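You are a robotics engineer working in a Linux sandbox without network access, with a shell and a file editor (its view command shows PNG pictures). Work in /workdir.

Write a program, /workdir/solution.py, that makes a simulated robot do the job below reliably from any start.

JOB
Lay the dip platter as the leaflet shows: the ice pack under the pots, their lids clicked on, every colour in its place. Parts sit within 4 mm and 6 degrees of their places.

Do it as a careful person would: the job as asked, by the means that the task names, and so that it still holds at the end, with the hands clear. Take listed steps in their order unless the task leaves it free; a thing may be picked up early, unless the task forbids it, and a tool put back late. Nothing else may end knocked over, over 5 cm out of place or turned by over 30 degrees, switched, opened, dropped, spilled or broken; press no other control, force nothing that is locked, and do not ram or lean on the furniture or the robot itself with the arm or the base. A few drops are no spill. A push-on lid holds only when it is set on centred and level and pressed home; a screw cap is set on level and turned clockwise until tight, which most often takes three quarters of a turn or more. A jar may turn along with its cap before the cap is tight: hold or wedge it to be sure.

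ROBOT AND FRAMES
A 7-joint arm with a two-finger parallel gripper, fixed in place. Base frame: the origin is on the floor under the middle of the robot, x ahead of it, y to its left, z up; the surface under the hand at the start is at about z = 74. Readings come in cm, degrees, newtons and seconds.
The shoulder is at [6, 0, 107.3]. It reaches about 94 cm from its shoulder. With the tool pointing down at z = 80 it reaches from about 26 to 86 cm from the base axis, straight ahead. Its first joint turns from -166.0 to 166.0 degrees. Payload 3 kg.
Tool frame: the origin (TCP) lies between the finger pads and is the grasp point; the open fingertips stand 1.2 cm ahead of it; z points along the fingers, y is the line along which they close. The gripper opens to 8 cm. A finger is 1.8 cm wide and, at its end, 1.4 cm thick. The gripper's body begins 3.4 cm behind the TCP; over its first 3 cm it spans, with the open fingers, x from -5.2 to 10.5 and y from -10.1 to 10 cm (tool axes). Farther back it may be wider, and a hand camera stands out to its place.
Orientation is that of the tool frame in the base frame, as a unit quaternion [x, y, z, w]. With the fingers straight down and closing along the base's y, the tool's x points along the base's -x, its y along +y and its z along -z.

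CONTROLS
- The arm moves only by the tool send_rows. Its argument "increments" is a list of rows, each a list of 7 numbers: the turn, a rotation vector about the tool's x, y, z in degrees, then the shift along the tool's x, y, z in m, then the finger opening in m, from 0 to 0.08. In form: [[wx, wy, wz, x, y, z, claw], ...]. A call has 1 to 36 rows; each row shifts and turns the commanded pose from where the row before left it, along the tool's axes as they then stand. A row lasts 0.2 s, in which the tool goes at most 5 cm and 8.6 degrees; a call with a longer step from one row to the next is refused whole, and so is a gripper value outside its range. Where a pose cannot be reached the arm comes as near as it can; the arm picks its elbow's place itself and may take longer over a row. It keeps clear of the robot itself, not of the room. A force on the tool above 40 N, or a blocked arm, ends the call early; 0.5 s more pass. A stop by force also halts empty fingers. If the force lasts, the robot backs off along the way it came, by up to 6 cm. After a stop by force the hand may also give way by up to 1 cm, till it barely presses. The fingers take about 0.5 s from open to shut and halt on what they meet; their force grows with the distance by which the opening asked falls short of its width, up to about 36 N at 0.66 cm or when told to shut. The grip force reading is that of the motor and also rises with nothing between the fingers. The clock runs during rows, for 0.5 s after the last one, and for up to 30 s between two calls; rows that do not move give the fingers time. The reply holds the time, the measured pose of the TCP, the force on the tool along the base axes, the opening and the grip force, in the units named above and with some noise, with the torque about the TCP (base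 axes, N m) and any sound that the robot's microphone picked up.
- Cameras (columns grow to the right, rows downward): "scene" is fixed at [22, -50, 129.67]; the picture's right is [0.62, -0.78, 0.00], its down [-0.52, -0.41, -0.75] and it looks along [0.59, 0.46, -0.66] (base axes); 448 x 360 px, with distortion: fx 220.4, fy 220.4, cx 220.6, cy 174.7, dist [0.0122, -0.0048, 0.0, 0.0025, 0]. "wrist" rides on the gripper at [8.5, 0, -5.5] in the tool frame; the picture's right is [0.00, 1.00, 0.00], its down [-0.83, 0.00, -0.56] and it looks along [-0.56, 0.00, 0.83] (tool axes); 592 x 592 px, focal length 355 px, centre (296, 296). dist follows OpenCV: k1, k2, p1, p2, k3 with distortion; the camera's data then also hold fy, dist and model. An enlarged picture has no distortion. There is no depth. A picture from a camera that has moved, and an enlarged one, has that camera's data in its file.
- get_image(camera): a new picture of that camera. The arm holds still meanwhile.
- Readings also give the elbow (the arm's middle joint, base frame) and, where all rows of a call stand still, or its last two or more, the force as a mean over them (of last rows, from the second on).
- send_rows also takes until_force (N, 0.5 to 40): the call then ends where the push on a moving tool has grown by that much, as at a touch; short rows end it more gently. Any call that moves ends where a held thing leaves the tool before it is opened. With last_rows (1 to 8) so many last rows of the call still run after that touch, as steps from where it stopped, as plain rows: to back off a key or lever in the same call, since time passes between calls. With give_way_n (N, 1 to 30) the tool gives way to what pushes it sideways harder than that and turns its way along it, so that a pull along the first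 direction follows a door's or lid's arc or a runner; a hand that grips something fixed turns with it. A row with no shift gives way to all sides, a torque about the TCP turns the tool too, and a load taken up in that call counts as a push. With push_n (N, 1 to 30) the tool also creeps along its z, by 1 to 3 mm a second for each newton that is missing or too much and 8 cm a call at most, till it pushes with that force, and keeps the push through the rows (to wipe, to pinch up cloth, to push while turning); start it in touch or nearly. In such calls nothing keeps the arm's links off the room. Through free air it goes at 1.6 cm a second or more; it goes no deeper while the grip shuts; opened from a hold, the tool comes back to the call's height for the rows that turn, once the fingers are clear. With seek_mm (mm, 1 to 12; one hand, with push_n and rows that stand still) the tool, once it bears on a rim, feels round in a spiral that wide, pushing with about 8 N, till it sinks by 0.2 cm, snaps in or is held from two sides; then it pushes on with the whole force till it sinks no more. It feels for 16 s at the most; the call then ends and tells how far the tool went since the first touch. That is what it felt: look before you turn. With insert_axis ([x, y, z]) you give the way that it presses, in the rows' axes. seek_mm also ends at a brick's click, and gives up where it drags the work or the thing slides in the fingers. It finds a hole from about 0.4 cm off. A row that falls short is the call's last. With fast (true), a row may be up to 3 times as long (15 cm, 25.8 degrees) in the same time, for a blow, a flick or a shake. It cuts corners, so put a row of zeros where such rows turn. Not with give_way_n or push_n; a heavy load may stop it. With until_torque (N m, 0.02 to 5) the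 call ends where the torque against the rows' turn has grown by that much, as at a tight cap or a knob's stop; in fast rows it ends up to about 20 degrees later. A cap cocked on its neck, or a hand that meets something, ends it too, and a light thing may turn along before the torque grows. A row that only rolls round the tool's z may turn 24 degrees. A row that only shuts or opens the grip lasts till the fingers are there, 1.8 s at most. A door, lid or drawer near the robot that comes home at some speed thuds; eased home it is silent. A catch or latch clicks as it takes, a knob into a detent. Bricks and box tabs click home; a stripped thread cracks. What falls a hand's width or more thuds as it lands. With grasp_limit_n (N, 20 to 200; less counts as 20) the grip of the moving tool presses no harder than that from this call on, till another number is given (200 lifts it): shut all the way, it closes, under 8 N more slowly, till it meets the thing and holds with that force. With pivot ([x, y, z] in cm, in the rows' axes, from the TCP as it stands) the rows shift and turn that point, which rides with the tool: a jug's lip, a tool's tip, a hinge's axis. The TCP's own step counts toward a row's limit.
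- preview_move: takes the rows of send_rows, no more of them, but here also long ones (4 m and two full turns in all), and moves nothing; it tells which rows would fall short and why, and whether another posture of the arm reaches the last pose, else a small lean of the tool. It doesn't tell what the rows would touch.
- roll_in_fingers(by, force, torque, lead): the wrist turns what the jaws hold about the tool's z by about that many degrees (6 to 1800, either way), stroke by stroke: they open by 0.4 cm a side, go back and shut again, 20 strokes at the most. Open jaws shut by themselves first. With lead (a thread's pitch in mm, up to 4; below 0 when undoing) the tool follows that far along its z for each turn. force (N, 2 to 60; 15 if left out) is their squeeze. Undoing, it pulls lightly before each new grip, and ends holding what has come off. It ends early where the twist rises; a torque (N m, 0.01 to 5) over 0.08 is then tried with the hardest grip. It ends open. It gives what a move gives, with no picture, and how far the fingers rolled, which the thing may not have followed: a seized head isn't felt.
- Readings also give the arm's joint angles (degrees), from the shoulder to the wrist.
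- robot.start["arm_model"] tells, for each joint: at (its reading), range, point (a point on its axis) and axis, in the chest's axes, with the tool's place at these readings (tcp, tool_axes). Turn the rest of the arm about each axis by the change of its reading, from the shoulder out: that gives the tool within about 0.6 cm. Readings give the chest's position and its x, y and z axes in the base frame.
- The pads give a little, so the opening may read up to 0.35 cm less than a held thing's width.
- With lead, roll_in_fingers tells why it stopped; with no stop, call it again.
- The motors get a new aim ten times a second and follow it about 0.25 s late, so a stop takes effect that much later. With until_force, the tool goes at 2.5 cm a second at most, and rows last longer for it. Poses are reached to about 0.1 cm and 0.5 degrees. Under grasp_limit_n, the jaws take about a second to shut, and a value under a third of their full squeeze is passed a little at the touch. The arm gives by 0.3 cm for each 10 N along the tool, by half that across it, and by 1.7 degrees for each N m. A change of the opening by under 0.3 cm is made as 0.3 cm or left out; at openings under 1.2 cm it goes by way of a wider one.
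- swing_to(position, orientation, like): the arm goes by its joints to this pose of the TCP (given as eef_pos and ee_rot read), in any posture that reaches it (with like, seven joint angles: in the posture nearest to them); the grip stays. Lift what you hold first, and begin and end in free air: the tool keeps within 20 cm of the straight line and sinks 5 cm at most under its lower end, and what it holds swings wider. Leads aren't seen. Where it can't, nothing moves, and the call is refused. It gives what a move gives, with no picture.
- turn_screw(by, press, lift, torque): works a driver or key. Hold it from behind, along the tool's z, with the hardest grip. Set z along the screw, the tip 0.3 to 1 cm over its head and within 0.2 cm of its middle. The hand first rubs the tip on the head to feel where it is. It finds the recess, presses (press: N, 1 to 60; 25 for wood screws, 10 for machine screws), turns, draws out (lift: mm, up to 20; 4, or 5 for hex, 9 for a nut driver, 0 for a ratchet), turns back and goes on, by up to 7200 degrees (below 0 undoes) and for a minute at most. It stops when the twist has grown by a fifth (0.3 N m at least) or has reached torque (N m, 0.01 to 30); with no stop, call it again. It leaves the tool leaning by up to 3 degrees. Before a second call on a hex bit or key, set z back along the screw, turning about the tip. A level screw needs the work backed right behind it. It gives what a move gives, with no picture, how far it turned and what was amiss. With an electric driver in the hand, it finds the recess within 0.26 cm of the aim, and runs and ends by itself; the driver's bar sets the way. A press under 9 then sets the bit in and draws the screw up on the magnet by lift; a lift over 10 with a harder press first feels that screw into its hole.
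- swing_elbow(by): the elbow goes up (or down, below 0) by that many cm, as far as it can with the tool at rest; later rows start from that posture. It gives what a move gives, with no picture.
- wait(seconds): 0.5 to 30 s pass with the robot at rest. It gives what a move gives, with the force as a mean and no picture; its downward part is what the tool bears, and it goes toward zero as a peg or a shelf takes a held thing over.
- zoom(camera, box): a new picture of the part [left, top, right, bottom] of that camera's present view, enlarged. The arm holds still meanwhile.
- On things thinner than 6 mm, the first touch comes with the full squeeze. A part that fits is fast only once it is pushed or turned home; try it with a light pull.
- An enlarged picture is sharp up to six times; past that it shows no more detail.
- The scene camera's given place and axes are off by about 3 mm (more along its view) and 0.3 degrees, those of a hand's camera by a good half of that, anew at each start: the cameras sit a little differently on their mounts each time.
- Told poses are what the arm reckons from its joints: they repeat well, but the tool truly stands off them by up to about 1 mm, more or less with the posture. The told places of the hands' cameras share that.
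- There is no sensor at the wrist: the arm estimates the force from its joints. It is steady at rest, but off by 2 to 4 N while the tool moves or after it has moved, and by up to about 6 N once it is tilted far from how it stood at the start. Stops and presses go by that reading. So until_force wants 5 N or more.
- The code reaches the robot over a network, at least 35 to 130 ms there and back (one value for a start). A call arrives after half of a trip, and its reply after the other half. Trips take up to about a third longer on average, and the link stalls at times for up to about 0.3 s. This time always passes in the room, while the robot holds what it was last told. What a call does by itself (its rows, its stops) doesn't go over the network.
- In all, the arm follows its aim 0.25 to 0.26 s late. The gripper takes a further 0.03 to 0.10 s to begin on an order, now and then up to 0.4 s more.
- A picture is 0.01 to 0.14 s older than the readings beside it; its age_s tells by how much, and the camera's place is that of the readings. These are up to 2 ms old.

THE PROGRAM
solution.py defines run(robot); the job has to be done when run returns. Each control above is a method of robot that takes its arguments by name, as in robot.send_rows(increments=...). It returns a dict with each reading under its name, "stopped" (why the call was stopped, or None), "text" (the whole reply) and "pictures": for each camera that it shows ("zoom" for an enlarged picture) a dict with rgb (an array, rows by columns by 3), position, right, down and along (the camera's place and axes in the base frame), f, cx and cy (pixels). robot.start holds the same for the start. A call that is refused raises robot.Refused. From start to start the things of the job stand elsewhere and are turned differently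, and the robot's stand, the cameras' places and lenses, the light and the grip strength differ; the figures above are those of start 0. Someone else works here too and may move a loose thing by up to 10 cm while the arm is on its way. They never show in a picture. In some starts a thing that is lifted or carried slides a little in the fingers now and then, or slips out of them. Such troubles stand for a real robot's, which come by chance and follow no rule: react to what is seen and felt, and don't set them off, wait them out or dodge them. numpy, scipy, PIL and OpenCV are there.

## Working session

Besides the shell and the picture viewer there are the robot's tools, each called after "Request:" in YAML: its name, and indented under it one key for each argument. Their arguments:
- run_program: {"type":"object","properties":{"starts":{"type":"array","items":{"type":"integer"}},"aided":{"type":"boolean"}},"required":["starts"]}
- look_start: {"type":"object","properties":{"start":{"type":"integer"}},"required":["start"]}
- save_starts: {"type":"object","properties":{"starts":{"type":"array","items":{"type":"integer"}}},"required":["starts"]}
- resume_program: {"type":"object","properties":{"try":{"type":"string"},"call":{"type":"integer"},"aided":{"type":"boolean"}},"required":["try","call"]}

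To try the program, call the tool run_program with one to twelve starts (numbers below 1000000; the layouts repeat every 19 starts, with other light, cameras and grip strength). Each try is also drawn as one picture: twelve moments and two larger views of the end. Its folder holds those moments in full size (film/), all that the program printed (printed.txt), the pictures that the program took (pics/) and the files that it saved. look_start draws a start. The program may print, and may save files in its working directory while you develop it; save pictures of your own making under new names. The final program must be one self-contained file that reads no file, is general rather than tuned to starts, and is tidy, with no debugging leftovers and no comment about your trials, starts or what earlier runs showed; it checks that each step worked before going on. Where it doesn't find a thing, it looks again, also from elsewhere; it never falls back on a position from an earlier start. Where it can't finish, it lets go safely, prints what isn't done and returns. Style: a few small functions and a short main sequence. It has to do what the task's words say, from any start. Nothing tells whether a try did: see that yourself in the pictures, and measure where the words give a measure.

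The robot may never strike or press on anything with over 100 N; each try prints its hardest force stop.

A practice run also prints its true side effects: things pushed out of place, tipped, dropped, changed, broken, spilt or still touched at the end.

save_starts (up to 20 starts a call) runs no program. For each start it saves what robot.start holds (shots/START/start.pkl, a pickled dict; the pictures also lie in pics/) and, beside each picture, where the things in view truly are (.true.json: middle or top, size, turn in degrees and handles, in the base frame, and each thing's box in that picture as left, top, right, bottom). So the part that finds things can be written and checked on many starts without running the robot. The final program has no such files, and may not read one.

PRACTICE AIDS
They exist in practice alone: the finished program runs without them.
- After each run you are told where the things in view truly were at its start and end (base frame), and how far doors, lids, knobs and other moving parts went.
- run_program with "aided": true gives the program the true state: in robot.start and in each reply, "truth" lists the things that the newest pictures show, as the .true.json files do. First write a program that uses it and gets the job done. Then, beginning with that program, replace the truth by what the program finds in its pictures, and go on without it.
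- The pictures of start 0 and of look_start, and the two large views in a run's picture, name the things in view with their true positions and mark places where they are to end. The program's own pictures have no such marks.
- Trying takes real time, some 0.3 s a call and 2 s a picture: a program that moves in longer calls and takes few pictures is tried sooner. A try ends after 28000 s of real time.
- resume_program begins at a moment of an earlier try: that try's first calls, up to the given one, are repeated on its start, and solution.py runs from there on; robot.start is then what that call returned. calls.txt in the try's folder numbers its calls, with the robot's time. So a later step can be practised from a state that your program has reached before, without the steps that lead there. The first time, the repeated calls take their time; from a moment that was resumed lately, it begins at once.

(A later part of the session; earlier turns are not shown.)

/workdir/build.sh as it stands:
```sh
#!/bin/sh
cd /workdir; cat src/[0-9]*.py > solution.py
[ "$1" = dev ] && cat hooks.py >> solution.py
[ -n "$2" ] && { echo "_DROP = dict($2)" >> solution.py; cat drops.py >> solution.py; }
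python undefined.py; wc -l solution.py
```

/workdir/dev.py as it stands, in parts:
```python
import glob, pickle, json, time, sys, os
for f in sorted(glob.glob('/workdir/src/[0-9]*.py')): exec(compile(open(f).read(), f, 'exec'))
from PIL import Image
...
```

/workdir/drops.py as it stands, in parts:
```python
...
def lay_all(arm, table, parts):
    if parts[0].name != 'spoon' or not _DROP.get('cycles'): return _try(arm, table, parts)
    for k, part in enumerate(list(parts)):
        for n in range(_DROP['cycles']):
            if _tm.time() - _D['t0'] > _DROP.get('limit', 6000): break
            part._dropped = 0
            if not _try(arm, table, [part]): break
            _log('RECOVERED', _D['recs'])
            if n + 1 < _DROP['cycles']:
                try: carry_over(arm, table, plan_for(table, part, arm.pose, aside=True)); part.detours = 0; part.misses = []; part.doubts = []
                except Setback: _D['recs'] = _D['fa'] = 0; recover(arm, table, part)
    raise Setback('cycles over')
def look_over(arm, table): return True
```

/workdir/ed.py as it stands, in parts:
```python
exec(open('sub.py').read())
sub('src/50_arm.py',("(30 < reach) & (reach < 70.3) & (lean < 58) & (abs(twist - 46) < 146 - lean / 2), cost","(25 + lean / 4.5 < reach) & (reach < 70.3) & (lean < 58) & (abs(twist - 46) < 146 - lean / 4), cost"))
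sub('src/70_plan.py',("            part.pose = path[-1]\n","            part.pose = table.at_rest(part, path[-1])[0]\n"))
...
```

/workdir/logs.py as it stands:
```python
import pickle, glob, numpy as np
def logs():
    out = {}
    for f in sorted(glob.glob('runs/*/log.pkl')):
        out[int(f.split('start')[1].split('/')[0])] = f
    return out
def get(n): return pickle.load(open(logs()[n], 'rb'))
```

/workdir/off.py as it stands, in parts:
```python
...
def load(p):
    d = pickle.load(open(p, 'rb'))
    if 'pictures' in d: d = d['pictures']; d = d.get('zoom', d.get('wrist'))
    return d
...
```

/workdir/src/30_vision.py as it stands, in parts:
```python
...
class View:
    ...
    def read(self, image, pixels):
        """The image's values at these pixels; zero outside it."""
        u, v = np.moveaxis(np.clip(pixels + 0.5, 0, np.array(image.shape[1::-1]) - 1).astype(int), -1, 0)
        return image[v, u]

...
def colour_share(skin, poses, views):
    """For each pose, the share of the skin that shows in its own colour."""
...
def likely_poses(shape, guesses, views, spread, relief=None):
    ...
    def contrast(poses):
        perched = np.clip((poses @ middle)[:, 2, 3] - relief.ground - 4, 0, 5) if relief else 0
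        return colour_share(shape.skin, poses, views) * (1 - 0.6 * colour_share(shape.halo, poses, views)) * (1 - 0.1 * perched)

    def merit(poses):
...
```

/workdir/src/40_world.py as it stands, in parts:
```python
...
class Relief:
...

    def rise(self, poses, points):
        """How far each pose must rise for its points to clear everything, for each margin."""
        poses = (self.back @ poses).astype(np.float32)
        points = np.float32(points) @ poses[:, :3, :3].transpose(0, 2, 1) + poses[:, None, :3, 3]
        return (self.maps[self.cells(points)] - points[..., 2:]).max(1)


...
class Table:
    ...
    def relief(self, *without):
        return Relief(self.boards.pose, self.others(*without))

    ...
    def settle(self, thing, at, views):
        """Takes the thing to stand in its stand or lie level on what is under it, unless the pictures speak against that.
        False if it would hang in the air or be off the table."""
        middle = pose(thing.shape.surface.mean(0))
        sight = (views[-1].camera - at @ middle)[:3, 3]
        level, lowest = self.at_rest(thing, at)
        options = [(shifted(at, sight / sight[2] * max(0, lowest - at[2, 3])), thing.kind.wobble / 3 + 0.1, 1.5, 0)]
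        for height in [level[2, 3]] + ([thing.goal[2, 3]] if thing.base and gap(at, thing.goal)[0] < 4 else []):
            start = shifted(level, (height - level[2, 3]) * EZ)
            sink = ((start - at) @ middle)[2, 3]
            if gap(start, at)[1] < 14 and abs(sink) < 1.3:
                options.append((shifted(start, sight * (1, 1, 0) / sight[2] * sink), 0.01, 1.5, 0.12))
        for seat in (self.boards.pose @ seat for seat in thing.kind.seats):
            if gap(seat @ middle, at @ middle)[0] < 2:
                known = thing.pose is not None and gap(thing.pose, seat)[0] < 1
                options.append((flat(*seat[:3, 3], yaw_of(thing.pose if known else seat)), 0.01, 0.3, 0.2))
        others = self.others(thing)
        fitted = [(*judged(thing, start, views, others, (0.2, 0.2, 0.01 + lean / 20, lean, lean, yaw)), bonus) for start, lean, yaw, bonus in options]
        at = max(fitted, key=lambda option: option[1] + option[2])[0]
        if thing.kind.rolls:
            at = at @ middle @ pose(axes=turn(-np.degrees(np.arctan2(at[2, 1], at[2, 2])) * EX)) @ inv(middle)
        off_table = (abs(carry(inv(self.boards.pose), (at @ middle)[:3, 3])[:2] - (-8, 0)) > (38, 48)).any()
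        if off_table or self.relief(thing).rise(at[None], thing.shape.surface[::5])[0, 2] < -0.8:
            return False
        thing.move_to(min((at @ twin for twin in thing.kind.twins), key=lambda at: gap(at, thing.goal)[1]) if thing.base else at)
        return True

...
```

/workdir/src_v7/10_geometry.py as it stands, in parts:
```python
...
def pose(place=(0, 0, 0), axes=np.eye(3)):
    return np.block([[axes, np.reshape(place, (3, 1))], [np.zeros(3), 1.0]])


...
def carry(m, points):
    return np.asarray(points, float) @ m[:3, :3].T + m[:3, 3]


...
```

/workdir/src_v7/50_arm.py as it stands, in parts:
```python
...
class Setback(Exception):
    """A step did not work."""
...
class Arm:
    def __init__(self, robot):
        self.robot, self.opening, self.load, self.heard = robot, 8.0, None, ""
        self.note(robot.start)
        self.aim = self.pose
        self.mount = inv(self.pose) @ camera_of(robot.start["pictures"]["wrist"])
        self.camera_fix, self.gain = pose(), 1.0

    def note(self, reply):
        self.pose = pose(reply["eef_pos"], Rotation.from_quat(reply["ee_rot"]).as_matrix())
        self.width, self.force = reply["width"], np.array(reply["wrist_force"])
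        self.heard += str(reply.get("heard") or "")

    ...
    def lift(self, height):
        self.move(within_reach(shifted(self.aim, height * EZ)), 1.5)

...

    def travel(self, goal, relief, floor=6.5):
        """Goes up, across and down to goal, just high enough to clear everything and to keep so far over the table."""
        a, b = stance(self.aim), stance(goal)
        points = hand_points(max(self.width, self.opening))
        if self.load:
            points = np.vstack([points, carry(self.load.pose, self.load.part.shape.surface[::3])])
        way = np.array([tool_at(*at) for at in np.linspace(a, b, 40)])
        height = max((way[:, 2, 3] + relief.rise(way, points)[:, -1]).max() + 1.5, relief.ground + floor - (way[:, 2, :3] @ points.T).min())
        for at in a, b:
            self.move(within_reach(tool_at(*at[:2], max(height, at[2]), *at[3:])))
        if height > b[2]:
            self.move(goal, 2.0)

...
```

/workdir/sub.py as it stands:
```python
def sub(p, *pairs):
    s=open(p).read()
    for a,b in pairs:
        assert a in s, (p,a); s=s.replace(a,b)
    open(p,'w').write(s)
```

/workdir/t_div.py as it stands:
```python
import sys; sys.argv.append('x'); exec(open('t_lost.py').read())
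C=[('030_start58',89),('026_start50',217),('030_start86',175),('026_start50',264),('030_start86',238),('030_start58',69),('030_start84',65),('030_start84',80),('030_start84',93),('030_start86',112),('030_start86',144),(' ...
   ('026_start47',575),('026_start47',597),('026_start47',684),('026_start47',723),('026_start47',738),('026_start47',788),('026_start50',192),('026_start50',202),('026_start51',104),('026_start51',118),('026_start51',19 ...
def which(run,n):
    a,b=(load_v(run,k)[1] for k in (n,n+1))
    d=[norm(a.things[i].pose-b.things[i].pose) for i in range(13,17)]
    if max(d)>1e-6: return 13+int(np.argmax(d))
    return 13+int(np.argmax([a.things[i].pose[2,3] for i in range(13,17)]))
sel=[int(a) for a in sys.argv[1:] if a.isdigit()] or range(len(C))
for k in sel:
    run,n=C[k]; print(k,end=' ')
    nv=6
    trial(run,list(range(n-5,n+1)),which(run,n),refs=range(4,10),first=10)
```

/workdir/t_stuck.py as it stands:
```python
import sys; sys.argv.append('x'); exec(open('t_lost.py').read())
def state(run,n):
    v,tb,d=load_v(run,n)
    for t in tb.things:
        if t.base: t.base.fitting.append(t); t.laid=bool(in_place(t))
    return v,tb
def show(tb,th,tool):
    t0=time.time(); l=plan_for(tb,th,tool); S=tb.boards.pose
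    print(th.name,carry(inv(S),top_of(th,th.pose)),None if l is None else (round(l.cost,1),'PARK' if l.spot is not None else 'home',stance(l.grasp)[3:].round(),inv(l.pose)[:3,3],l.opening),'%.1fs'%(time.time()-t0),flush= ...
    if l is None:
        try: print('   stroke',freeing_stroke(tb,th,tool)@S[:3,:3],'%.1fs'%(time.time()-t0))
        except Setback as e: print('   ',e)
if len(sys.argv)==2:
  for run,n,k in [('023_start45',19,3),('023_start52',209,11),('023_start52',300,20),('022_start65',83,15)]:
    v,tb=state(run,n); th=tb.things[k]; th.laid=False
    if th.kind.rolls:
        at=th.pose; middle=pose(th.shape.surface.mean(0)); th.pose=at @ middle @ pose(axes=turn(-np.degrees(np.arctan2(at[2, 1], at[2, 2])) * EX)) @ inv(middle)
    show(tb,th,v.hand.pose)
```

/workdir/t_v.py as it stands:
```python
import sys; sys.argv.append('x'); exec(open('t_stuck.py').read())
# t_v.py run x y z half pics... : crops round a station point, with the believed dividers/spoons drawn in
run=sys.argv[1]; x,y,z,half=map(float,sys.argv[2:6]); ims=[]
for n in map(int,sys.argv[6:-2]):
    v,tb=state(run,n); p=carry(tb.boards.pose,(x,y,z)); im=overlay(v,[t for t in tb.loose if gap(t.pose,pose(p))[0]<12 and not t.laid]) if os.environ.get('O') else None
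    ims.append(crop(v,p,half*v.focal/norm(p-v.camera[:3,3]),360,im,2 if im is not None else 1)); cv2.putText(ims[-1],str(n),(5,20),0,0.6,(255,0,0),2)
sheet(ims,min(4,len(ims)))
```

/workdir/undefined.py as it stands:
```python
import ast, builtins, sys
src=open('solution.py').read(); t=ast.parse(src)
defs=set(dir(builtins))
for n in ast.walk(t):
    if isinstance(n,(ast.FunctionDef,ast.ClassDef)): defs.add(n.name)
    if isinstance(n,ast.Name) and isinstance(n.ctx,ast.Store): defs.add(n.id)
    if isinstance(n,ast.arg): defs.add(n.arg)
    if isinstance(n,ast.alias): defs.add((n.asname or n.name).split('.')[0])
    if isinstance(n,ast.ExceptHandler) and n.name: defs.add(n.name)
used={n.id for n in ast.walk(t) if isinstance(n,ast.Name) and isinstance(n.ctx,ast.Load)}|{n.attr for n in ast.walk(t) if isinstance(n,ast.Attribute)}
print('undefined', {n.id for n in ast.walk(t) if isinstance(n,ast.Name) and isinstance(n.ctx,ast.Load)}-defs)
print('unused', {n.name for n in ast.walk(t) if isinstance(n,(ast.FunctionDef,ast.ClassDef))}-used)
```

```bash
cd /workdir && export OMP_NUM_THREADS=1; (timeout 500 python t_div.py 22 22 23 23 > /tmp/d1.txt 2>&1 &) ; sed 's|/workdir/src/|/workdir/src_v7/|' dev.py > dev7.py; sed 's|dev.py|dev7.py|' t_lost.py > t_lost7.py; sed 's|t_lost.py|t_lost7.py|' t_div.py > t_div7.py; timeout 500 python t_div7.py 22 22 23 23 > /tmp/d2.txt 2>&1; sleep 12; cat /tmp/d1.txt /tmp/d2.txt | cut -c1-260;  O=1 python t_v.py 026_start51 -9 24 2 10 99 100 113 114 ; cp view/m.png view/a.png; python t_v.py 026_start51 -26 46 3 10 113 114 113 114; cp view/m.png view/b.png;  python -c "
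from PIL import Image
import numpy as np
Image.fromarray(np.vstack([np.array(Image.open('view/%s.png'%k)) for k in 'ab'])).save('view/m.png')"
```

```text
22 026_start51 99 divider True [0.0, 0.21, 0.0, 0.0, 0.09, 0.09, 0.43, 0.41, 0.41, 0.46, 0.47, 0.44, 0.51, 0.43, 0.33, 0.54, 0.67, 0.48, 0.42, 0.33, 0.66, 0.4, 0.45, 0.27, 0.22, 0.77, 0.58] at [-9.51 23.32  1.3 ] ERR [ 0.03  0.03 -0.08] tilt 83/107 32s
22 026_start51 99 divider True [0.0, 0.19, 0.0, 0.0, 0.07, 0.08, 0.43, 0.35, 0.44, 0.5, 0.22, 0.35, 0.37, 0.3, 0.41, 0.44, 0.68, 0.56, 0.44, 0.44, 0.65, 0.33, 0.48, 0.3, 0.24, 0.7, 0.5] at [-9.59 23.33  1.7 ] ERR [-0.05  0.04  0.32] tilt 84/107 30s
23 026_start51 113 divider True [0.18, 0.23, 0.44, 0.0, 0.14, 0.5, 0.58, 0.37, 0.36, 0.61, 0.4, 0.29, 0.19, 0.23, 0.42, 0.39, 0.59, 0.31, 0.38, 0.33, 0.31, 0.44, 0.17] at [-26.15  47.58   4.73] ERR [-18.55  10.65   2.57] tilt 77/0 31s
22 026_start51 99 divider True [0.0, 0.22, 0.0, 0.0, 0.08, 0.09, 0.43, 0.38, 0.38, 0.51, 0.38, 0.5, 0.62, 0.57, 0.55, 0.36, 0.68, 0.53, 0.37, 0.39, 0.7, 0.47, 0.78, 0.5, 0.44, 0.43, 0.75, 0.63] at [-9.52 23.34  1.3 ] ERR [ 0.02  0.05 -0.07] tilt 89/107 26s
22 026_start51 99 divider True [0.0, 0.22, 0.0, 0.0, 0.12, 0.08, 0.46, 0.46, 0.49, 0.46, 0.35, 0.45, 0.45, 0.48, 0.47, 0.4, 0.76, 0.48, 0.49, 0.53, 0.55, 0.37, 0.43, 0.35, 0.74, 0.52] at [-9.55 23.34  1.42] ERR [-0.01  0.05  0.04] tilt 88/107 24s
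23 026_start51 113 divider True [0.18, 0.24, 0.49, 0.0, 0.12, 0.5, 0.61, 0.59, 0.41, 0.54, 0.24, 0.33, 0.21, 0.28, 0.36, 0.23, 0.38, 0.4, 0.52, 0.3, 0.41, 0.27, 0.31, 0.39, 0.49] at [-7.65 24.02  2.2 ] ERR [-0.16  0.09  0.05] tilt 0/9 24s
23 026_start51 113 divider True [0.18, 0.24, 0.47, 0.0, 0.13, 0.49, 0.52, 0.48, 0.27, 0.32, 0.32, 0.27, 0.25, 0.24, 0.44, 0.43, 0.26, 0.65, 0.27, 0.27, 0.31, 0.26, 0.46, 0.5] at [-7.66 24.01  2.2 ] ERR [-0.17  0.09  0.04] tilt 0/9 25s
```

View /workdir/view/m.png

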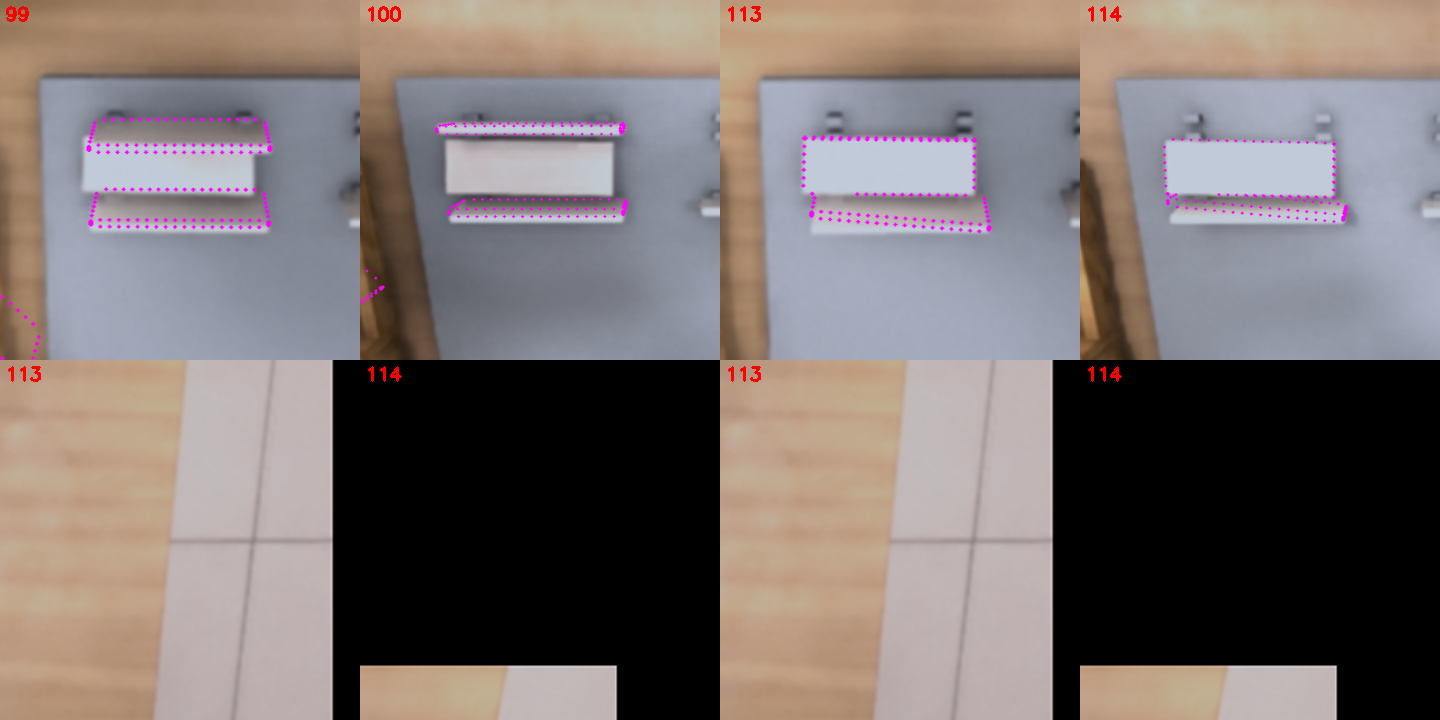

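```bash
cd /workdir && python - <<'E'
exec(open('/workdir/sub.py').read())
sub('src/40_world.py',
('''        off_table = (abs(carry(inv(self.boards.pose), (at @ middle)[:3, 3])[:2] - (-8, 0)) > (38, 48)).any()
        if off_table or self.relief(thing).rise(at[None], thing.shape.surface[::5])[0, 2] < -0.8:
''','''        relief = self.relief(thing)
        if not relief.covers(at @ middle) or relief.rise(at[None], thing.shape.surface[::5])[0, 2] < -0.8:
'''),
('''    def rise(self, poses, points):''','''    def covers(self, poses):
        """Whether the poses are over the table."""
        return (abs((self.back @ poses)[..., :2, 3] - (-8, 0)) < (38, 46)).all(-1)

    def rise(self, poses, points):'''))
sub('src/30_vision.py',
('''        perched = np.clip((poses @ middle)[:, 2, 3] - relief.ground - 4, 0, 5) if relief else 0
        return colour_share(shape.skin, poses, views) * (1 - 0.6 * colour_share(shape.halo, poses, views)) * (1 - 0.1 * perched)
''','''        likely = relief.covers(poses @ middle) * np.interp((poses @ middle)[:, 2, 3] - relief.ground, (4, 9), (1, 0.5)) if relief else 1
        return likely * colour_share(shape.skin, poses, views) * (1 - 0.6 * colour_share(shape.halo, poses, views))
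'''))
sub('src/50_arm.py',
('''self.camera_fix, self.gain = pose(), 1.0''','''self.camera_fix, self.gain, self.tangled = pose(), 1.0, False'''),
('''            self.aim = self.pose
            raise Setback("the arm fell short")''','''            self.aim, self.tangled = self.pose, True
            raise Setback("the arm fell short")'''),
('''    def travel(self, goal, relief, floor=6.5):
        """Goes up, across and down to goal, just high enough to clear everything and to keep so far over the table."""
''','''    def untangle(self, height):
        """Takes the hand up to this height and swings the arm back into the posture that it began in."""
        start = self.robot.start
        with suppress(Setback):
            self.lift(max(height - self.pose[2, 3], 0))
        if self.pose[2, 3] > height - 8:
            with suppress(self.robot.Refused):
                self.note(self.robot.swing_to(position=[*start["eef_pos"][:2], height], orientation=start["ee_rot"], like=start["joint angles"]))
        self.aim, self.tangled = self.pose, False

    def travel(self, goal, relief, floor=6.5):
        """Goes up, across and down to goal, just high enough to clear everything and to keep so far over the table."""
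        if self.tangled:
            self.untangle(relief.ground + 34)
'''))
E
python - <<'E'
import pickle,numpy as np,glob
for l in range(19,38):
    s=pickle.load(open(f'/workdir/shots/{l}/start.pkl','rb')) if glob.glob(f'/workdir/shots/{l}') else None
    if s: print(l,s['eef_pos'],s['ee_rot'],s['joint angles'],type(s['eef_pos']).__name__)
E
cat t_all.py | head -40
```

```text
exec(open('t_base.py').read())
_j=judged; J=[]
def judged(*a):
    r=_j(*a); J.append(round(float(r[1]),2)); return r
for n in map(int,sys.argv[1:]):
    t0=time.time(); L,V,S=views(n); tb=Table(); tb.boards.pose=S; vs=[V[k] for k in ('high1','left','plat','right','front')]
    out=[]; sc=[]; old=pickle.load(open(f'/tmp/old/tb{n}.pkl','rb')); T=truth(n-19)
    for t in tb.things[1:]:
        J.clear()
        if not tb.search(t,vs): out.append('MISSING %s %s'%(t.name,J)); continue
        sc.append(max(J[-2:])); m=t.shape.surface.mean(0)
        d=min(norm(carry(t.pose,m)-carry(p,m)) for u,p in zip(tb.things,old) if u.name==t.name and p is not None)
        d2=min([norm((carry(t.pose,m)-u['centre'])[:2]) for u in T if name_of(u)==t.name]+[99])
        if d>0.5 and d2>0.4: out.append('%s %.2f/%.2f %s'%(t.name,d,d2,J))
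    pickle.dump([t.pose for t in tb.things],open(f'/tmp/tb{n}.pkl','wb'))
    print(n-19,'%.0fs'%(time.time()-t0),' '.join('%d'%(100*s) for s in sc),out,flush=True)
```

```bash
cd /workdir && ls shots | tr '\n' ' '; python - <<'E'
import pickle,numpy as np,glob
for l in range(0,19):
    s=pickle.load(open(f'/workdir/shots/{l}/start.pkl','rb'))
    print(l,s['eef_pos'],s['ee_rot'],s['joint angles'],type(s['eef_pos']).__name__)
E
export OMP_NUM_THREADS=1; (timeout 560 python t_all.py 19 20 21 22 23 24 25 26 27 > /tmp/d1.txt 2>&1 &) ; timeout 560 python t_all.py 28 29 30 31 32 33 34 35 36 37 > /tmp/d2.txt 2>&1; cat /tmp/d1.txt /tmp/d2.txt | cut -c1-260
```

```text
0 1 10 11 12 13 14 15 16 17 18 2 3 4 5 6 7 8 9 0 [50.79, 5.69, 98.81] [0.0, 1.0, 0.0, 0.0] [7.2, -9.8, 0.0, 143.1, 0.0, 46.7, 7.2] list
1 [42.69, -22.94, 106.05] [0.0, 1.0, 0.0, -0.001] [1.6, -22.4, -31.7, 140.3, -13.4, 59.9, -21.2] list
2 [38.24, -39.54, 103.91] [-0.001, 1.0, 0.0, 0.001] [-49.0, -4.3, -1.8, 128.6, -0.1, 55.7, -50.8] list
3 [41.3, -11.53, 107.51] [0.0, 1.0, 0.0, 0.0] [-16.8, -31.7, -1.2, 149.0, -0.7, 62.6, -17.5] list
4 [43.04, 6.53, 98.78] [0.0, 1.0, 0.0, 0.0] [9.4, -23.3, 0.6, 156.2, 0.3, 47.1, 9.7] list
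5 [42.86, 35.93, 99.25] [-0.001, 1.0, -0.001, 0.0] [43.5, 0.1, 0.8, 130.8, -0.1, 49.2, 44.2] list
6 [47.7, 1.22, 98.59] [-0.001, 1.0, -0.001, 0.001] [1.5, -15.5, 0.2, 149.4, 0.0, 46.0, 1.5] list
7 [47.83, 5.96, 104.84] [-0.001, 1.0, 0.0, 0.001] [7.4, -20.2, 0.7, 143.6, 0.2, 56.5, 7.8] list
8 [38.51, 13.23, 108.92] [0.0, 1.0, 0.001, 0.0] [23.9, -36.5, -1.6, 150.3, -1.0, 66.1, 23.0] list
9 [48.41, 3.29, 100.77] [0.001, 1.0, 0.0, 0.0] [3.5, -16.3, 0.9, 146.5, 0.3, 49.7, 4.2] list
10 [46.64, 13.35, 100.63] [0.0, 1.0, 0.0, 0.0] [17.4, -15.7, 0.8, 146.1, 0.3, 49.6, 18.0] list
11 [43.49, 7.55, 106.34] [0.0, 1.0, 0.0, 0.0] [10.5, -28.8, 0.8, 148.6, 0.5, 60.1, 11.0] list
12 [42.82, 3.06, 108.6] [0.0, 1.0, 0.0, 0.0] [3.3, -32.6, 1.4, 148.1, 0.8, 64.6, 4.0] list
13 [35.73, -13.2, 104.21] [0.0, 1.0, 0.0, 0.0] [-19.6, -39.4, -4.3, 159.3, -3.1, 60.1, -21.4] list
14 [38.46, -26.57, 99.99] [-0.001, 1.0, 0.0, 0.0] [15.8, -27.9, -54.6, 146.7, -28.1, 53.9, -17.9] list
15 [48.53, 0.76, 103.23] [-0.001, 1.0, 0.0, 0.001] [0.3, -18.4, 0.7, 144.5, 0.3, 53.8, 0.7] list
16 [47.21, -19.83, 103.91] [-0.001, 1.0, 0.0, 0.0] [27.5, -21.2, -50.9, 137.8, -19.5, 57.5, -10.7] list
17 [42.15, 23.98, 99.43] [0.0, 1.0, 0.0, 0.0] [32.8, -13.5, 0.8, 145.9, 0.2, 47.6, 33.4] list
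18 [40.61, 26.14, 99.59] [-0.001, 1.0, 0.0, 0.0] [36.9, -13.7, 0.2, 145.8, 0.0, 47.8, 36.9] list
0 83s 79 74 83 80 63 63 60 83 80 80 71 61 87 84 73 70 64 59 67 69 67 []
1 76s 82 71 88 85 69 69 70 80 78 80 76 66 84 84 74 74 69 61 71 74 69 []
2 68s 82 69 83 82 66 70 72 82 81 82 76 64 79 79 78 77 71 67 72 73 75 []
3 72s 76 72 69 72 67 74 67 79 78 77 75 69 84 68 66 60 75 66 76 71 78 []
4 80s 81 70 85 80 62 62 64 86 86 81 71 56 82 83 72 71 72 49 72 73 73 []
5 83s 80 71 84 81 65 66 56 85 84 78 69 69 82 80 71 66 63 57 69 75 66 []
6 66s 88 67 88 90 75 78 68 86 85 84 81 66 85 88 75 75 73 75 72 77 72 ['leaflet 1.24/99.00 [0.61, 0.61, 0.67, 0.59]']
9 101s 81 73 83 81 65 66 64 87 84 84 73 72 78 73 69 67 62 56 63 73 75 []
10 98s 82 69 84 77 60 65 54 78 83 84 71 65 84 81 74 68 73 62 69 65 67 []
11 68s 85 70 87 87 67 68 66 89 87 87 73 70 89 79 76 70 67 66 74 76 73 []
12 69s 87 74 85 87 72 74 70 86 86 83 77 69 92 87 81 76 73 69 71 80 71 []
13 67s 87 74 88 88 72 76 77 87 87 87 81 78 83 87 75 72 71 69 71 77 80 []
14 68s 84 73 89 85 67 71 69 85 83 84 75 72 89 88 75 70 74 60 71 79 70 []
15 75s 85 70 88 86 62 68 71 86 85 83 73 70 90 85 79 69 72 70 70 74 73 []
```

```bash
cd /workdir && python - <<'E'
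exec(open('/workdir/sub.py').read())
sub('drops.py',("    raise Setback('cycles over')\n",""))
E
./build.sh dev "spoon=1,divider=0.6,bundle=0.3,cycles=2,limit=4500"
```

```text
undefined set()
unused {'__getattr__', '__init__'}
1732 solution.py
```

Request:
run_program:
  starts: [59,60,61,62]
  aided: true

```text
start 59: the program ran to its end; ended at 3909 s after 2069 calls; force stops 0; side effects: none; picture: runs/032_start59/film.png
truly, at the start (base frame, cm): bamboo platter middle [68.1, 10.5, 76.4], turned -90.0 degrees; ice pack middle [66.7, 41.0, 75.7], turned -90.0 degrees; pot holder middle [75.5, 41.0, 77.2], turned -90.0 degrees; blue dip pot middle [75.9, -10.0, 77.4], turned -90.0 degrees; green dip pot middle [75.9, -17.5, 77.4], turned -90.0 degrees; red dip pot middle [75.9, -25.0, 77.4], turned -90.0 degrees; dip spoon middle [76.1, -31.5, 80.4], turned -90.0 degrees; dip spoon middle [68.6, -31.5, 80.4], turned -90.0 degrees; white divider middle [60.5, 34.5, 76.2], turned -90.0 degrees; white divider middle [56.5, 34.5, 76.2], turned -90.0 degrees; carrot bundle middle [49.4, -29.8, 75.7], turned -168.0 degrees; cucumber bundle middle [58.9, -32.9, 76.5], turned 6.0 degrees; red pepper bundle middle [58.7, -14.5, 76.5], turned -90.0 degrees; white radish bundle middle [58.7, -9.0, 76.5], turned -90.0 degrees; baby corn bundle middle [58.0, -22.8, 76.5], turned -114.0 degrees; clear pot lid middle [67.6, -10.0, 75.5], turned -90.0 degrees
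truly, at the end (base frame, cm): bamboo platter middle [68.3, 10.4, 76.4], turned -90.0 degrees; ice pack middle [73.1, 10.4, 75.7], turned -91.0 degrees; pot holder middle [73.2, 10.3, 79.4], turned -90.0 degrees; blue dip pot middle [73.3, 10.3, 79.2], turned -95.0 degrees; green dip pot middle [73.1, 19.2, 79.2], turned -88.0 degrees; red dip pot middle [73.2, 1.6, 79.2], turned 50.0 degrees; dip spoon middle [75.4, 7.7, 79.3], turned 92.0 degrees; dip spoon middle [73.2, 14.6, 82.2], turned -79.0 degrees; white divider middle [63.7, 18.3, 76.2], turned 0.0 degrees; white divider middle [63.8, 13.0, 76.2], turned 180.0 degrees; white divider middle [63.7, 2.5, 76.2], turned 180.0 degrees; white divider middle [63.7, 7.9, 76.2], turned 180.0 degrees; carrot bundle middle [63.6, 21.3, 76.6], turned -89.0 degrees; cucumber bundle middle [63.6, 15.7, 76.5], turned 90.0 degrees; red pepper bundle middle [63.5, 10.7, 76.5], turned -85.0 degrees; white radish bundle middle [63.6, 5.2, 76.5], turned -90.0 degrees
spoon: dropped on purpose
spoon: it is not where it was
spoon: dropped on purpose
spoon: no grasp is free
spoon: no grasp is free
spoon: dropped on purpose
spoon: the fingers did not close on it
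spoon: dropped on purpose
spoon: the fingers did not close on it
spoon: the fingers did not close on it
spoon: it is not where it was
spoon: it is not where it was
spoon: the fingers did not close on it
spoon: it is not where it was
spoon: it is not where it was
spoon: it is not where it was
spoon: it is not where it was
FAILED too many recoveries
divider: dropped on purpose
divider: dropped on purpose
divider: dropped on purpose
divider: dropped on purpose
divider: it is not where it was put
corn bundle: dropped on purpose
carrot bundle: dropped on purpose
The platter is laid.
pics 393 calls 2069 real 4134

start 60: the program ran to its end; ended at 4018 s after 2068 calls; force stops 4, the hardest at 40 N; side effects: none; picture: runs/032_start60/film.png
truly, at the start (base frame, cm): bamboo platter middle [68.1, 15.5, 76.4], turned -90.0 degrees; ice pack middle [66.7, 46.0, 75.7], turned -90.0 degrees; pot holder middle [75.5, 46.0, 77.2], turned -90.0 degrees; blue dip pot middle [75.9, -5.0, 77.4], turned -90.0 degrees; green dip pot middle [78.6, -12.0, 77.4], turned 6.0 degrees; red dip pot middle [82.2, -19.9, 77.0], turned 152.0 degrees; dip spoon middle [76.1, -26.5, 80.4], turned -90.0 degrees; dip spoon middle [68.6, -26.5, 80.4], turned -90.0 degrees; white divider middle [60.5, 52.5, 76.2], turned -90.0 degrees; white divider middle [60.5, 39.5, 76.2], turned -90.0 degrees; white divider middle [56.5, 52.5, 76.2], turned -90.0 degrees; white divider middle [56.5, 39.5, 76.2], turned -90.0 degrees; carrot bundle middle [48.1, -27.4, 75.7], turned 10.0 degrees; cucumber bundle middle [58.7, -26.0, 76.5], turned -90.0 degrees; red pepper bundle middle [58.7, -9.5, 76.5], turned -90.0 degrees; white radish bundle middle [58.7, -4.0, 76.5], turned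 -90.0 degrees
truly, at the end (base frame, cm): bamboo platter middle [68.2, 15.5, 76.4], turned -90.0 degrees; white divider middle [57.6, 50.0, 75.5], turned -80.0 degrees; carrot bundle middle [48.1, -27.4, 75.7], turned 10.0 degrees; cucumber bundle middle [58.7, -26.0, 76.6], turned -90.0 degrees; red pepper bundle middle [58.7, -9.5, 76.6], turned -90.0 degrees; white radish bundle middle [58.7, -4.0, 76.6], turned -90.0 degrees; baby corn bundle middle [60.8, -16.2, 76.6], turned 7.0 degrees; vegetable board middle [67.1, -15.0, 75.5], turned -90.0 degrees; lunch tray middle [52.6, -18.0, 51.4], turned -90.0 degrees; platter leaflet middle [92.6, 14.7, 87.3], turned -88.0 degrees
spoon: dropped on purpose
spoon: no grasp was free, so it was drawn aside
spoon: no grasp was free, so it was drawn aside
spoon: no grasp was free, so it was drawn aside
spoon: no grasp was free, so it was drawn aside
spoon: no grasp was free, so it was drawn aside
spoon: no grasp was free, so it was drawn aside
spoon: no grasp was free, so it was drawn aside
spoon: no grasp was free, so it was drawn aside
spoon: no grasp was free, so it was drawn aside
FAILED too many recoveries
spoon: dropped on purpose
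spoon: it slipped out of the fingers
spoon: it is not where it was
spoon: the fingers met something
spoon: dropped on purpose
divider: dropped on purpose
divider: dropped on purpose
divider: dropped on purpose
divider: the fingers did not close on it
divider: no grasp was free, so it was drawn aside
divider: it does not go in
divider: it does not go in
divider: it does not go in
divider: the fingers did not close on it
divider: no grasp was free, so it was drawn aside
divider: no grasp was free, so it was drawn aside
FAILED too many recoveries
corn bundle: dropped on purpose
FAILED too many recoveries
The platter is laid.
pics 366 calls 2068 real 4634

start 61: the program ran to its end; ended at 3972 s after 2079 calls; force stops 2, the hardest at 54 N; side effects: dip spoon0 on the floor; picture: runs/032_start61/film.png
truly, at the start (base frame, cm): bamboo platter middle [68.1, 20.5, 76.4], turned -90.0 degrees; ice pack middle [66.7, 51.0, 75.7], turned -90.0 degrees; pot holder middle [75.5, 51.0, 77.2], turned -90.0 degrees; blue dip pot middle [75.9, 0.0, 77.4], turned -90.0 degrees; green dip pot middle [75.9, -7.5, 77.4], turned -90.0 degrees; red dip pot middle [75.9, -15.0, 77.4], turned -90.0 degrees; dip spoon middle [76.1, -21.5, 80.4], turned -90.0 degrees; dip spoon middle [68.6, -21.5, 80.4], turned -90.0 degrees; white divider middle [60.5, 57.5, 76.2], turned -90.0 degrees; white divider middle [60.5, 44.5, 76.2], turned -90.0 degrees; white divider middle [56.5, 57.5, 76.2], turned -90.0 degrees; white divider middle [56.5, 44.5, 76.2], turned -90.0 degrees; carrot bundle middle [58.7, -10.0, 76.5], turned -90.0 degrees; cucumber bundle middle [58.7, -21.0, 76.5], turned -90.0 degrees; red pepper bundle middle [58.7, -4.5, 76.5], turned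 -90.0 degrees; white radish bundle middle [58.7, 1.0, 76.5], turned -90.0 degrees
truly, at the end (base frame, cm): bamboo platter middle [68.2, 19.9, 76.4], turned -89.0 degrees; ice pack middle [73.4, 20.1, 75.7], turned -90.0 degrees; pot holder middle [73.2, 20.1, 79.4], turned -89.0 degrees; blue dip pot middle [73.2, 20.2, 79.2], turned -68.0 degrees; green dip pot middle [73.1, 28.8, 79.2], turned -90.0 degrees; red dip pot middle [73.5, 11.3, 79.2], turned 42.0 degrees; dip spoon middle [73.1, 24.4, 82.2], turned 92.0 degrees; white divider middle [58.4, 58.0, 75.5], turned -89.0 degrees; white divider middle [63.7, 17.2, 76.2], turned -179.0 degrees; white divider middle [63.5, 22.5, 76.2], turned -179.0 degrees; carrot bundle middle [63.5, 30.4, 76.5], turned -89.0 degrees; cucumber bundle middle [63.6, 25.1, 76.5], turned -89.0 degrees; red pepper bundle middle [63.7, 19.9, 76.5], turned -89.0 degrees; white radish bundle middle [63.7, 14.6, 76.6], turned -89.0 degrees; clear pot lid middle [73.5, 11.3, 81.7], turned -123.0 degrees; clear pot lid middle [73.2, 20.2, 81.7], turned -102.0 degrees
pot holder: it does not go in
blue pot: it slipped out of the fingers
spoon: dropped on purpose
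spoon: dropped on purpose
spoon: the fingers did not close on it
spoon: the fingers did not close on it
spoon: it is not where it was
spoon: dropped on purpose
FAILED the spoon is lost
divider: it slipped out of the fingers
divider: dropped on purpose
divider: dropped on purpose
divider: it slipped out of the fingers
divider: it is not where it was put
divider: it is not where it was put
divider: no grasp is free
divider: it is not where it was put
divider: it slipped out of the fingers
divider: the fingers did not close on it
divider: no grasp was free, so it was drawn aside
divider: the fingers did not close on it
divider: no grasp was free, so it was drawn aside
divider: no grasp was free, so it was drawn aside
FAILED too many recoveries
cucumber bundle: dropped on purpose
The platter is laid.
pics 400 calls 2079 real 4181

start 62: the program ran to its end; ended at 3336 s after 1777 calls; force stops 0; side effects: none; picture: runs/032_start62/film.png
truly, at the start (base frame, cm): bamboo platter middle [68.1, 10.5, 76.4], turned -90.0 degrees; ice pack middle [66.7, 41.0, 75.7], turned -90.0 degrees; pot holder middle [75.5, 41.0, 77.2], turned -90.0 degrees; blue dip pot middle [77.0, -7.7, 77.4], turned 96.0 degrees; green dip pot middle [75.9, -17.5, 77.4], turned -90.0 degrees; red dip pot middle [81.2, -24.5, 77.2], turned 143.0 degrees; dip spoon middle [76.1, -31.5, 80.4], turned -90.0 degrees; dip spoon middle [68.6, -31.5, 80.4], turned -90.0 degrees; white divider middle [60.5, 47.5, 76.2], turned -90.0 degrees; white divider middle [60.5, 34.5, 76.2], turned -90.0 degrees; white divider middle [56.5, 47.5, 76.2], turned -90.0 degrees; white divider middle [56.5, 34.5, 76.2], turned -90.0 degrees; carrot bundle middle [45.2, -19.1, 75.7],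 turned 132.0 degrees; cucumber bundle middle [58.7, -31.0, 76.5], turned -90.0 degrees; red pepper bundle middle [58.7, -14.5, 76.5], turned -90.0 degrees; white radish bundle middle [58.7, -9.0, 76.5], turned -90.0 degrees
truly, at the end (base frame, cm): bamboo platter middle [67.9, 10.5, 76.4], turned -89.0 degrees; ice pack middle [72.9, 10.6, 75.7], turned -89.0 degrees; pot holder middle [72.8, 10.4, 79.4], turned -89.0 degrees; blue dip pot middle [72.7, 10.5, 79.2], turned -158.0 degrees; green dip pot middle [72.6, 19.3, 79.2], turned -89.0 degrees; red dip pot middle [72.8, 1.8, 79.2], turned -151.0 degrees; dip spoon middle [72.6, 14.6, 82.2], turned -78.0 degrees; dip spoon middle [72.9, 5.8, 82.2], turned 89.0 degrees; white divider middle [63.3, 18.4, 76.2], turned -179.0 degrees; white divider middle [63.2, 13.1, 76.2], turned 1.0 degrees; white divider middle [63.4, 7.9, 76.2], turned -179.0 degrees; white divider middle [63.5, 2.5, 76.2], turned -180.0 degrees; carrot bundle middle [63.2, 21.3, 76.6], turned 91.0 degrees; cucumber bundle middle [63.2, 15.8, 76.6], turned -90.0 degrees; red pepper bundle middle [63.3, 10.5, 76.6], turned -90.0 degrees; white radish bundle middle [63.4, 5.2, 76.6], turned -89.0 degrees
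spoon: dropped on purpose
spoon: no grasp is free
spoon: it is not where it was
spoon: dropped on purpose
spoon: dropped on purpose
spoon: the fingers met something
spoon: no grasp is free
spoon: it slipped out of the fingers
spoon: dropped on purpose
spoon: the fingers did not close on it
spoon: the fingers did not close on it
spoon: it is not where it was
spoon: the fingers did not close on it
spoon: the fingers did not close on it
spoon: it is not where it was
spoon: it is not where it was
divider: dropped on purpose
divider: dropped on purpose
solution.py:1626: RuntimeWarning: invalid value encountered in arccos
  return 'ERR %s yaw %.1f tilt %.0f/%.0f' % ((mid - t['centre']) @ S[:3, :3], (yaw_of(at) - t['yaw'] - 90 + 90) % 180 - 90, np.degrees(np.arccos(min(1, at[2, 2]))), t['tilt'])
carrot bundle: dropped on purpose
The platter is laid.
pics 333 calls 1777 real 3553
```

```bash
cd /workdir; for s in 60 61; do echo == $s; grep -E "DROP|FAILED|RECOVERED|search divider|!! (pick|hover|put|move|check)|CHECK divider|STROKE|passed its|left the tool|blocked|plan divider" runs/032_start$s/log.txt | awk '/divider/{f=1} f' | awk '/plan divider/{p=$0; next} {if(p!="" && /!!|DROP/){print p}; p=""; print}' | sed -E 's/ c[0-9]+ t[0-9]+//; s/\[[0-9., ]+\] \[/[/' | cut -c1-150 | tail -n +5 | head -64; done
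```

```text
== 60
 46 DROP spoon [-3.65 -8.73  6.36]
 46   !! put_down dropped on purpose
 54 STROKE spoon [-3.5  -0.01  0.  ]
 62 STROKE spoon [-3.5 -0.   0. ]
 70 STROKE spoon [-3.5  -0.01  0.  ]
 70     send_rows stopped in row 8: the force on the tool passed its None F [-1.8, 2.4, 0.7] w 0.94 [-3.87 -2.77  2.77]
 78 STROKE spoon [-3.5 -0.   0. ]
 86 STROKE spoon [-3.5 -0.   0. ]
 94 STROKE spoon [ 0.01 -6.5   0.  ]
102 STROKE spoon [ 0.01 -3.5   0.  ]
110 STROKE spoon [ 0.01 -3.5   0.  ]
118 STROKE spoon [ 0.01 -3.5   0.  ]
118 FAILED too many recoveries
120 DROP spoon [  0.18 -40.29   5.41]
120   !! put_down dropped on purpose
130     send_rows stopped in row 4: the held thing left the tool; th thud F [-0.7, 2.1, 0.4] w 0.0 [-7.98 -4.39 18.8 ]
130   !! put_down it slipped out of the fingers
147   !! hover_over it is not where it was
156   !! pick_up the fingers met something
156   !! pick_up the fingers met something
176 RECOVERED 4
182 DROP spoon [ 2.49 -4.43 10.98]
182   !! put_down dropped on purpose
198 RECOVERED 1
199 plan divider  pick [90.  0.  0.] put [ 0. -0. -0.] open 1.4
200 DROP divider [-10.57  29.9    6.99]
200   !! put_down dropped on purpose
206 search divider True [-10.92  32.67   1.2 ] (true far [60.6 52.5 76.2])
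209 plan divider  pick [90.  7.  0.] put [ 0.  0. -8.] open 1.4
210 DROP divider [-8.09 10.49  9.15]
210   !! put_down dropped on purpose
216 search divider True [-10.71  13.74   0.63] ERR [ 0.02 -0.01 -0.05] yaw -5.1 tilt 85/85
219 plan divider  pick [90.  7. -1.] put [ 0.  0. -8.] open 1.4
220 DROP divider [-5.09  5.94  8.93]
220   !! put_down dropped on purpose
226 search divider True [-5.48  5.02  1.84] ERR [-0.1  -0.04 -0.14] yaw 10.6 tilt 85/95
233 CHECK divider off 26.33 97.5
238 CHECK divider off 0.12 0.1
239     send_rows stopped in row 1: the force on the tool passed its None F [-0.3, 0.6, 1.1] w 1.39 [-9.17 30.22  2.96]
239   !! pick_up the fingers did not close on it
239   !! pick_up the fingers did not close on it
245 search divider True [-10.88  33.35   0.99] (true far [55.9 30.1 74.8])
252 CHECK divider off 27.34 119.4
257 CHECK divider off 0.19 0.0
257 STROKE divider [-3.5   0.03  0.  ]
263 search divider True [-13.42  13.66   0.69] ERR [-0.13  0.04  0.01] yaw -5.4 tilt 86/86
271 CHECK divider off 22.35 103.2
276 CHECK divider off 0.50 5.9
282 CHECK divider off 0.53 5.6
283 plan divider  pick [ -0.  -1. -11.] put [0. 0. 0.] open 2.4
288   !! put_down it does not go in
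298 search divider True [-11.72  37.25   0.8 ] ERR [-0.09 -0.02 -0.12] yaw -0.7 tilt 0/0
305 CHECK divider off 0.52 7.1
307 plan divider  pick [  0.  -2. -13.] put [-0.  0.  0.] open 2.4
312   !! put_down it does not go in
320 search divider True [-11.6   37.31   0.8 ] ERR [-0.07 -0.09 -0.1 ] yaw -0.7 tilt 0/0
327 CHECK divider off 0.42 7.9
328 plan divider  pick [  0.   0. -12.] put [-0.  0.  0.] open 2.4
333   !! put_down it does not go in
340 search divider True [-11.63  24.23   0.8 ] ERR [-0.03 -0.09 -0.12] yaw -0.3 tilt 0/0
347 CHECK divider off 0.08 0.1
348     send_rows stopped in row 1: the force on the tool passed its None F [2.8, 2.4, 5.9] w 0.29 [-9.29 30.81  4.27]
348   !! pick_up the fingers did not close on it
348   !! pick_up the fingers did not close on it
== 61
 21   !! put_down it does not go in
 21     send_rows stopped in row 14: the held thing left the tool; t None F [-0.4, -0.5, -0.8] w 0.0 [-28.31   5.06   8.63]
 21   !! put_down it slipped out of the fingers
 21   !! put_aside it slipped out of the fingers
 39     send_rows stopped in row 7: the held thing left the tool; th None F [0.3, 0.8, 1.0] w 2.26 [ 5.64 -5.02 13.71]
 39   !! put_down it slipped out of the fingers
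 69 DROP spoon [  0.09 -40.51   4.75]
 69   !! put_down dropped on purpose
 81 RECOVERED 1
 87 DROP spoon [-7.84  4.33  8.6 ]
 87   !! put_down dropped on purpose
 97   !! pick_up the fingers did not close on it
 97   !! pick_up the fingers did not close on it
111     send_rows stopped in row 1: the force on the tool passed its None F [-1.1, -2.1, -2.5] w 1.65 [-24.68   9.49   1.58]
111   !! pick_up the fingers did not close on it
111   !! pick_up the fingers did not close on it
124   !! hover_over it is not where it was
136 RECOVERED 4
138 DROP spoon [  6.6  -38.96   4.82]
138   !! put_down dropped on purpose
216 FAILED the spoon is lost
218     send_rows stopped in row 1: the held thing left the tool; th None F [-1.6, 1.1, -1.4] w 0.0 [-11.69  36.85   5.57]
218   !! put_down it slipped out of the fingers
224 search divider True [-11.61  36.92   0.8 ] ERR [ 0.05 -0.06  0.02] yaw -0.2 tilt 0/0
231 CHECK divider off 0.05 0.1
236 CHECK divider off 0.04 0.0
237 plan divider  pick [90.  0. -0.] put [ 1.  0. -0.] open 1.4
238 DROP divider [-10.54  20.31   7.  ]
238   !! put_down dropped on purpose
244 search divider True [-15.71  22.8    0.63] ERR [ 0.13 -0.    0.05] yaw 4.6 tilt 77/102
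247 plan divider  pick [90.  8. -0.] put [ 1.  0. -8.] open 1.4
248 DROP divider [-7.35 33.73  6.89]
248   !! put_down dropped on purpose
254 search divider True [-10.66  38.12   0.96] ERR [ 0.11  0.01 -0.2 ] yaw 0.5 tilt 76/109
258     send_rows stopped in row 4: the held thing left the tool; th None F [-1.5, 0.0, -2.4] w 1.46 [-13.63  24.82   4.86]
258   !! pick_up it slipped out of the fingers
258   !! pick_up it slipped out of the fingers
264 search divider True [-15.53  22.75   0.58] ERR [0.09 0.01 0.05] yaw 2.7 tilt 75/105
267 plan divider PARK pick [ 65. -42.   2.] put [  0.   0. -45.] open 3.8
271   !! check it is not where it was put
277 search divider True [-20.41  23.84   0.22] ERR [-0.01  0.01  0.02] yaw -0.2 tilt 90/90
280 plan divider PARK pick [ 1. -0. 45.] put [  0.   0. -45.] open 4.8
284   !! check it is not where it was put
290 search divider True [-29.31  29.79   0.22] ERR [0.07 0.05 0.01] yaw -0.8 tilt 90/90
293 plan divider NONE
293   !! hover_over no grasp is free
299 search divider True [-10.64  38.12   0.97] ERR [ 0.13 -0.01 -0.2 ] yaw 0.6 tilt 75/109
302 plan divider PARK pick [-0.  0. 45.] put [  0.   0. -45.] open 4.8
306   !! check it is not where it was put
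312 search divider True [-23.1   32.73   0.22] ERR [0.11 0.   0.  ] yaw 0.3 tilt 90/90
319 CHECK divider off 38.83 118.7
321     send_rows stopped in row 3: the held thing left the tool; th None F [-0.2, 1.0, 0.0] w 0.0 [-25.63  33.13  11.57]
321   !! put_down it slipped out of the fingers
327 search divider True [-25.5   26.64   0.02] ERR [ 0.02 -0.1   0.01] yaw 0.0 tilt 0/0
334 CHECK divider off 0.17 0.2
336     send_rows stopped in row 1: the force on the tool passed its None F [-0.4, 3.3, 0.7] w 1.76 [-9.17 35.52  2.9 ]
336   !! pick_up the fingers did not close on it
336   !! pick_up the fingers did not close on it
342 search divider True [-10.95  37.6    1.47] ERR [ 0.02 -0.4   0.25] yaw 8.5 tilt 82/107
344 STROKE divider [ 0.01 -0.7  -0.  ]
350 search divider True [-8.1  37.49  1.01] ERR [ 0.09  0.08 -0.38] yaw 0.2 tilt 90/107
354 plan divider PARK pick [90. 15.  7.] put [60. 17. -2.] open 4.8
354   !! pick_up the fingers did not close on it
354   !! pick_up the fingers did not close on it
```

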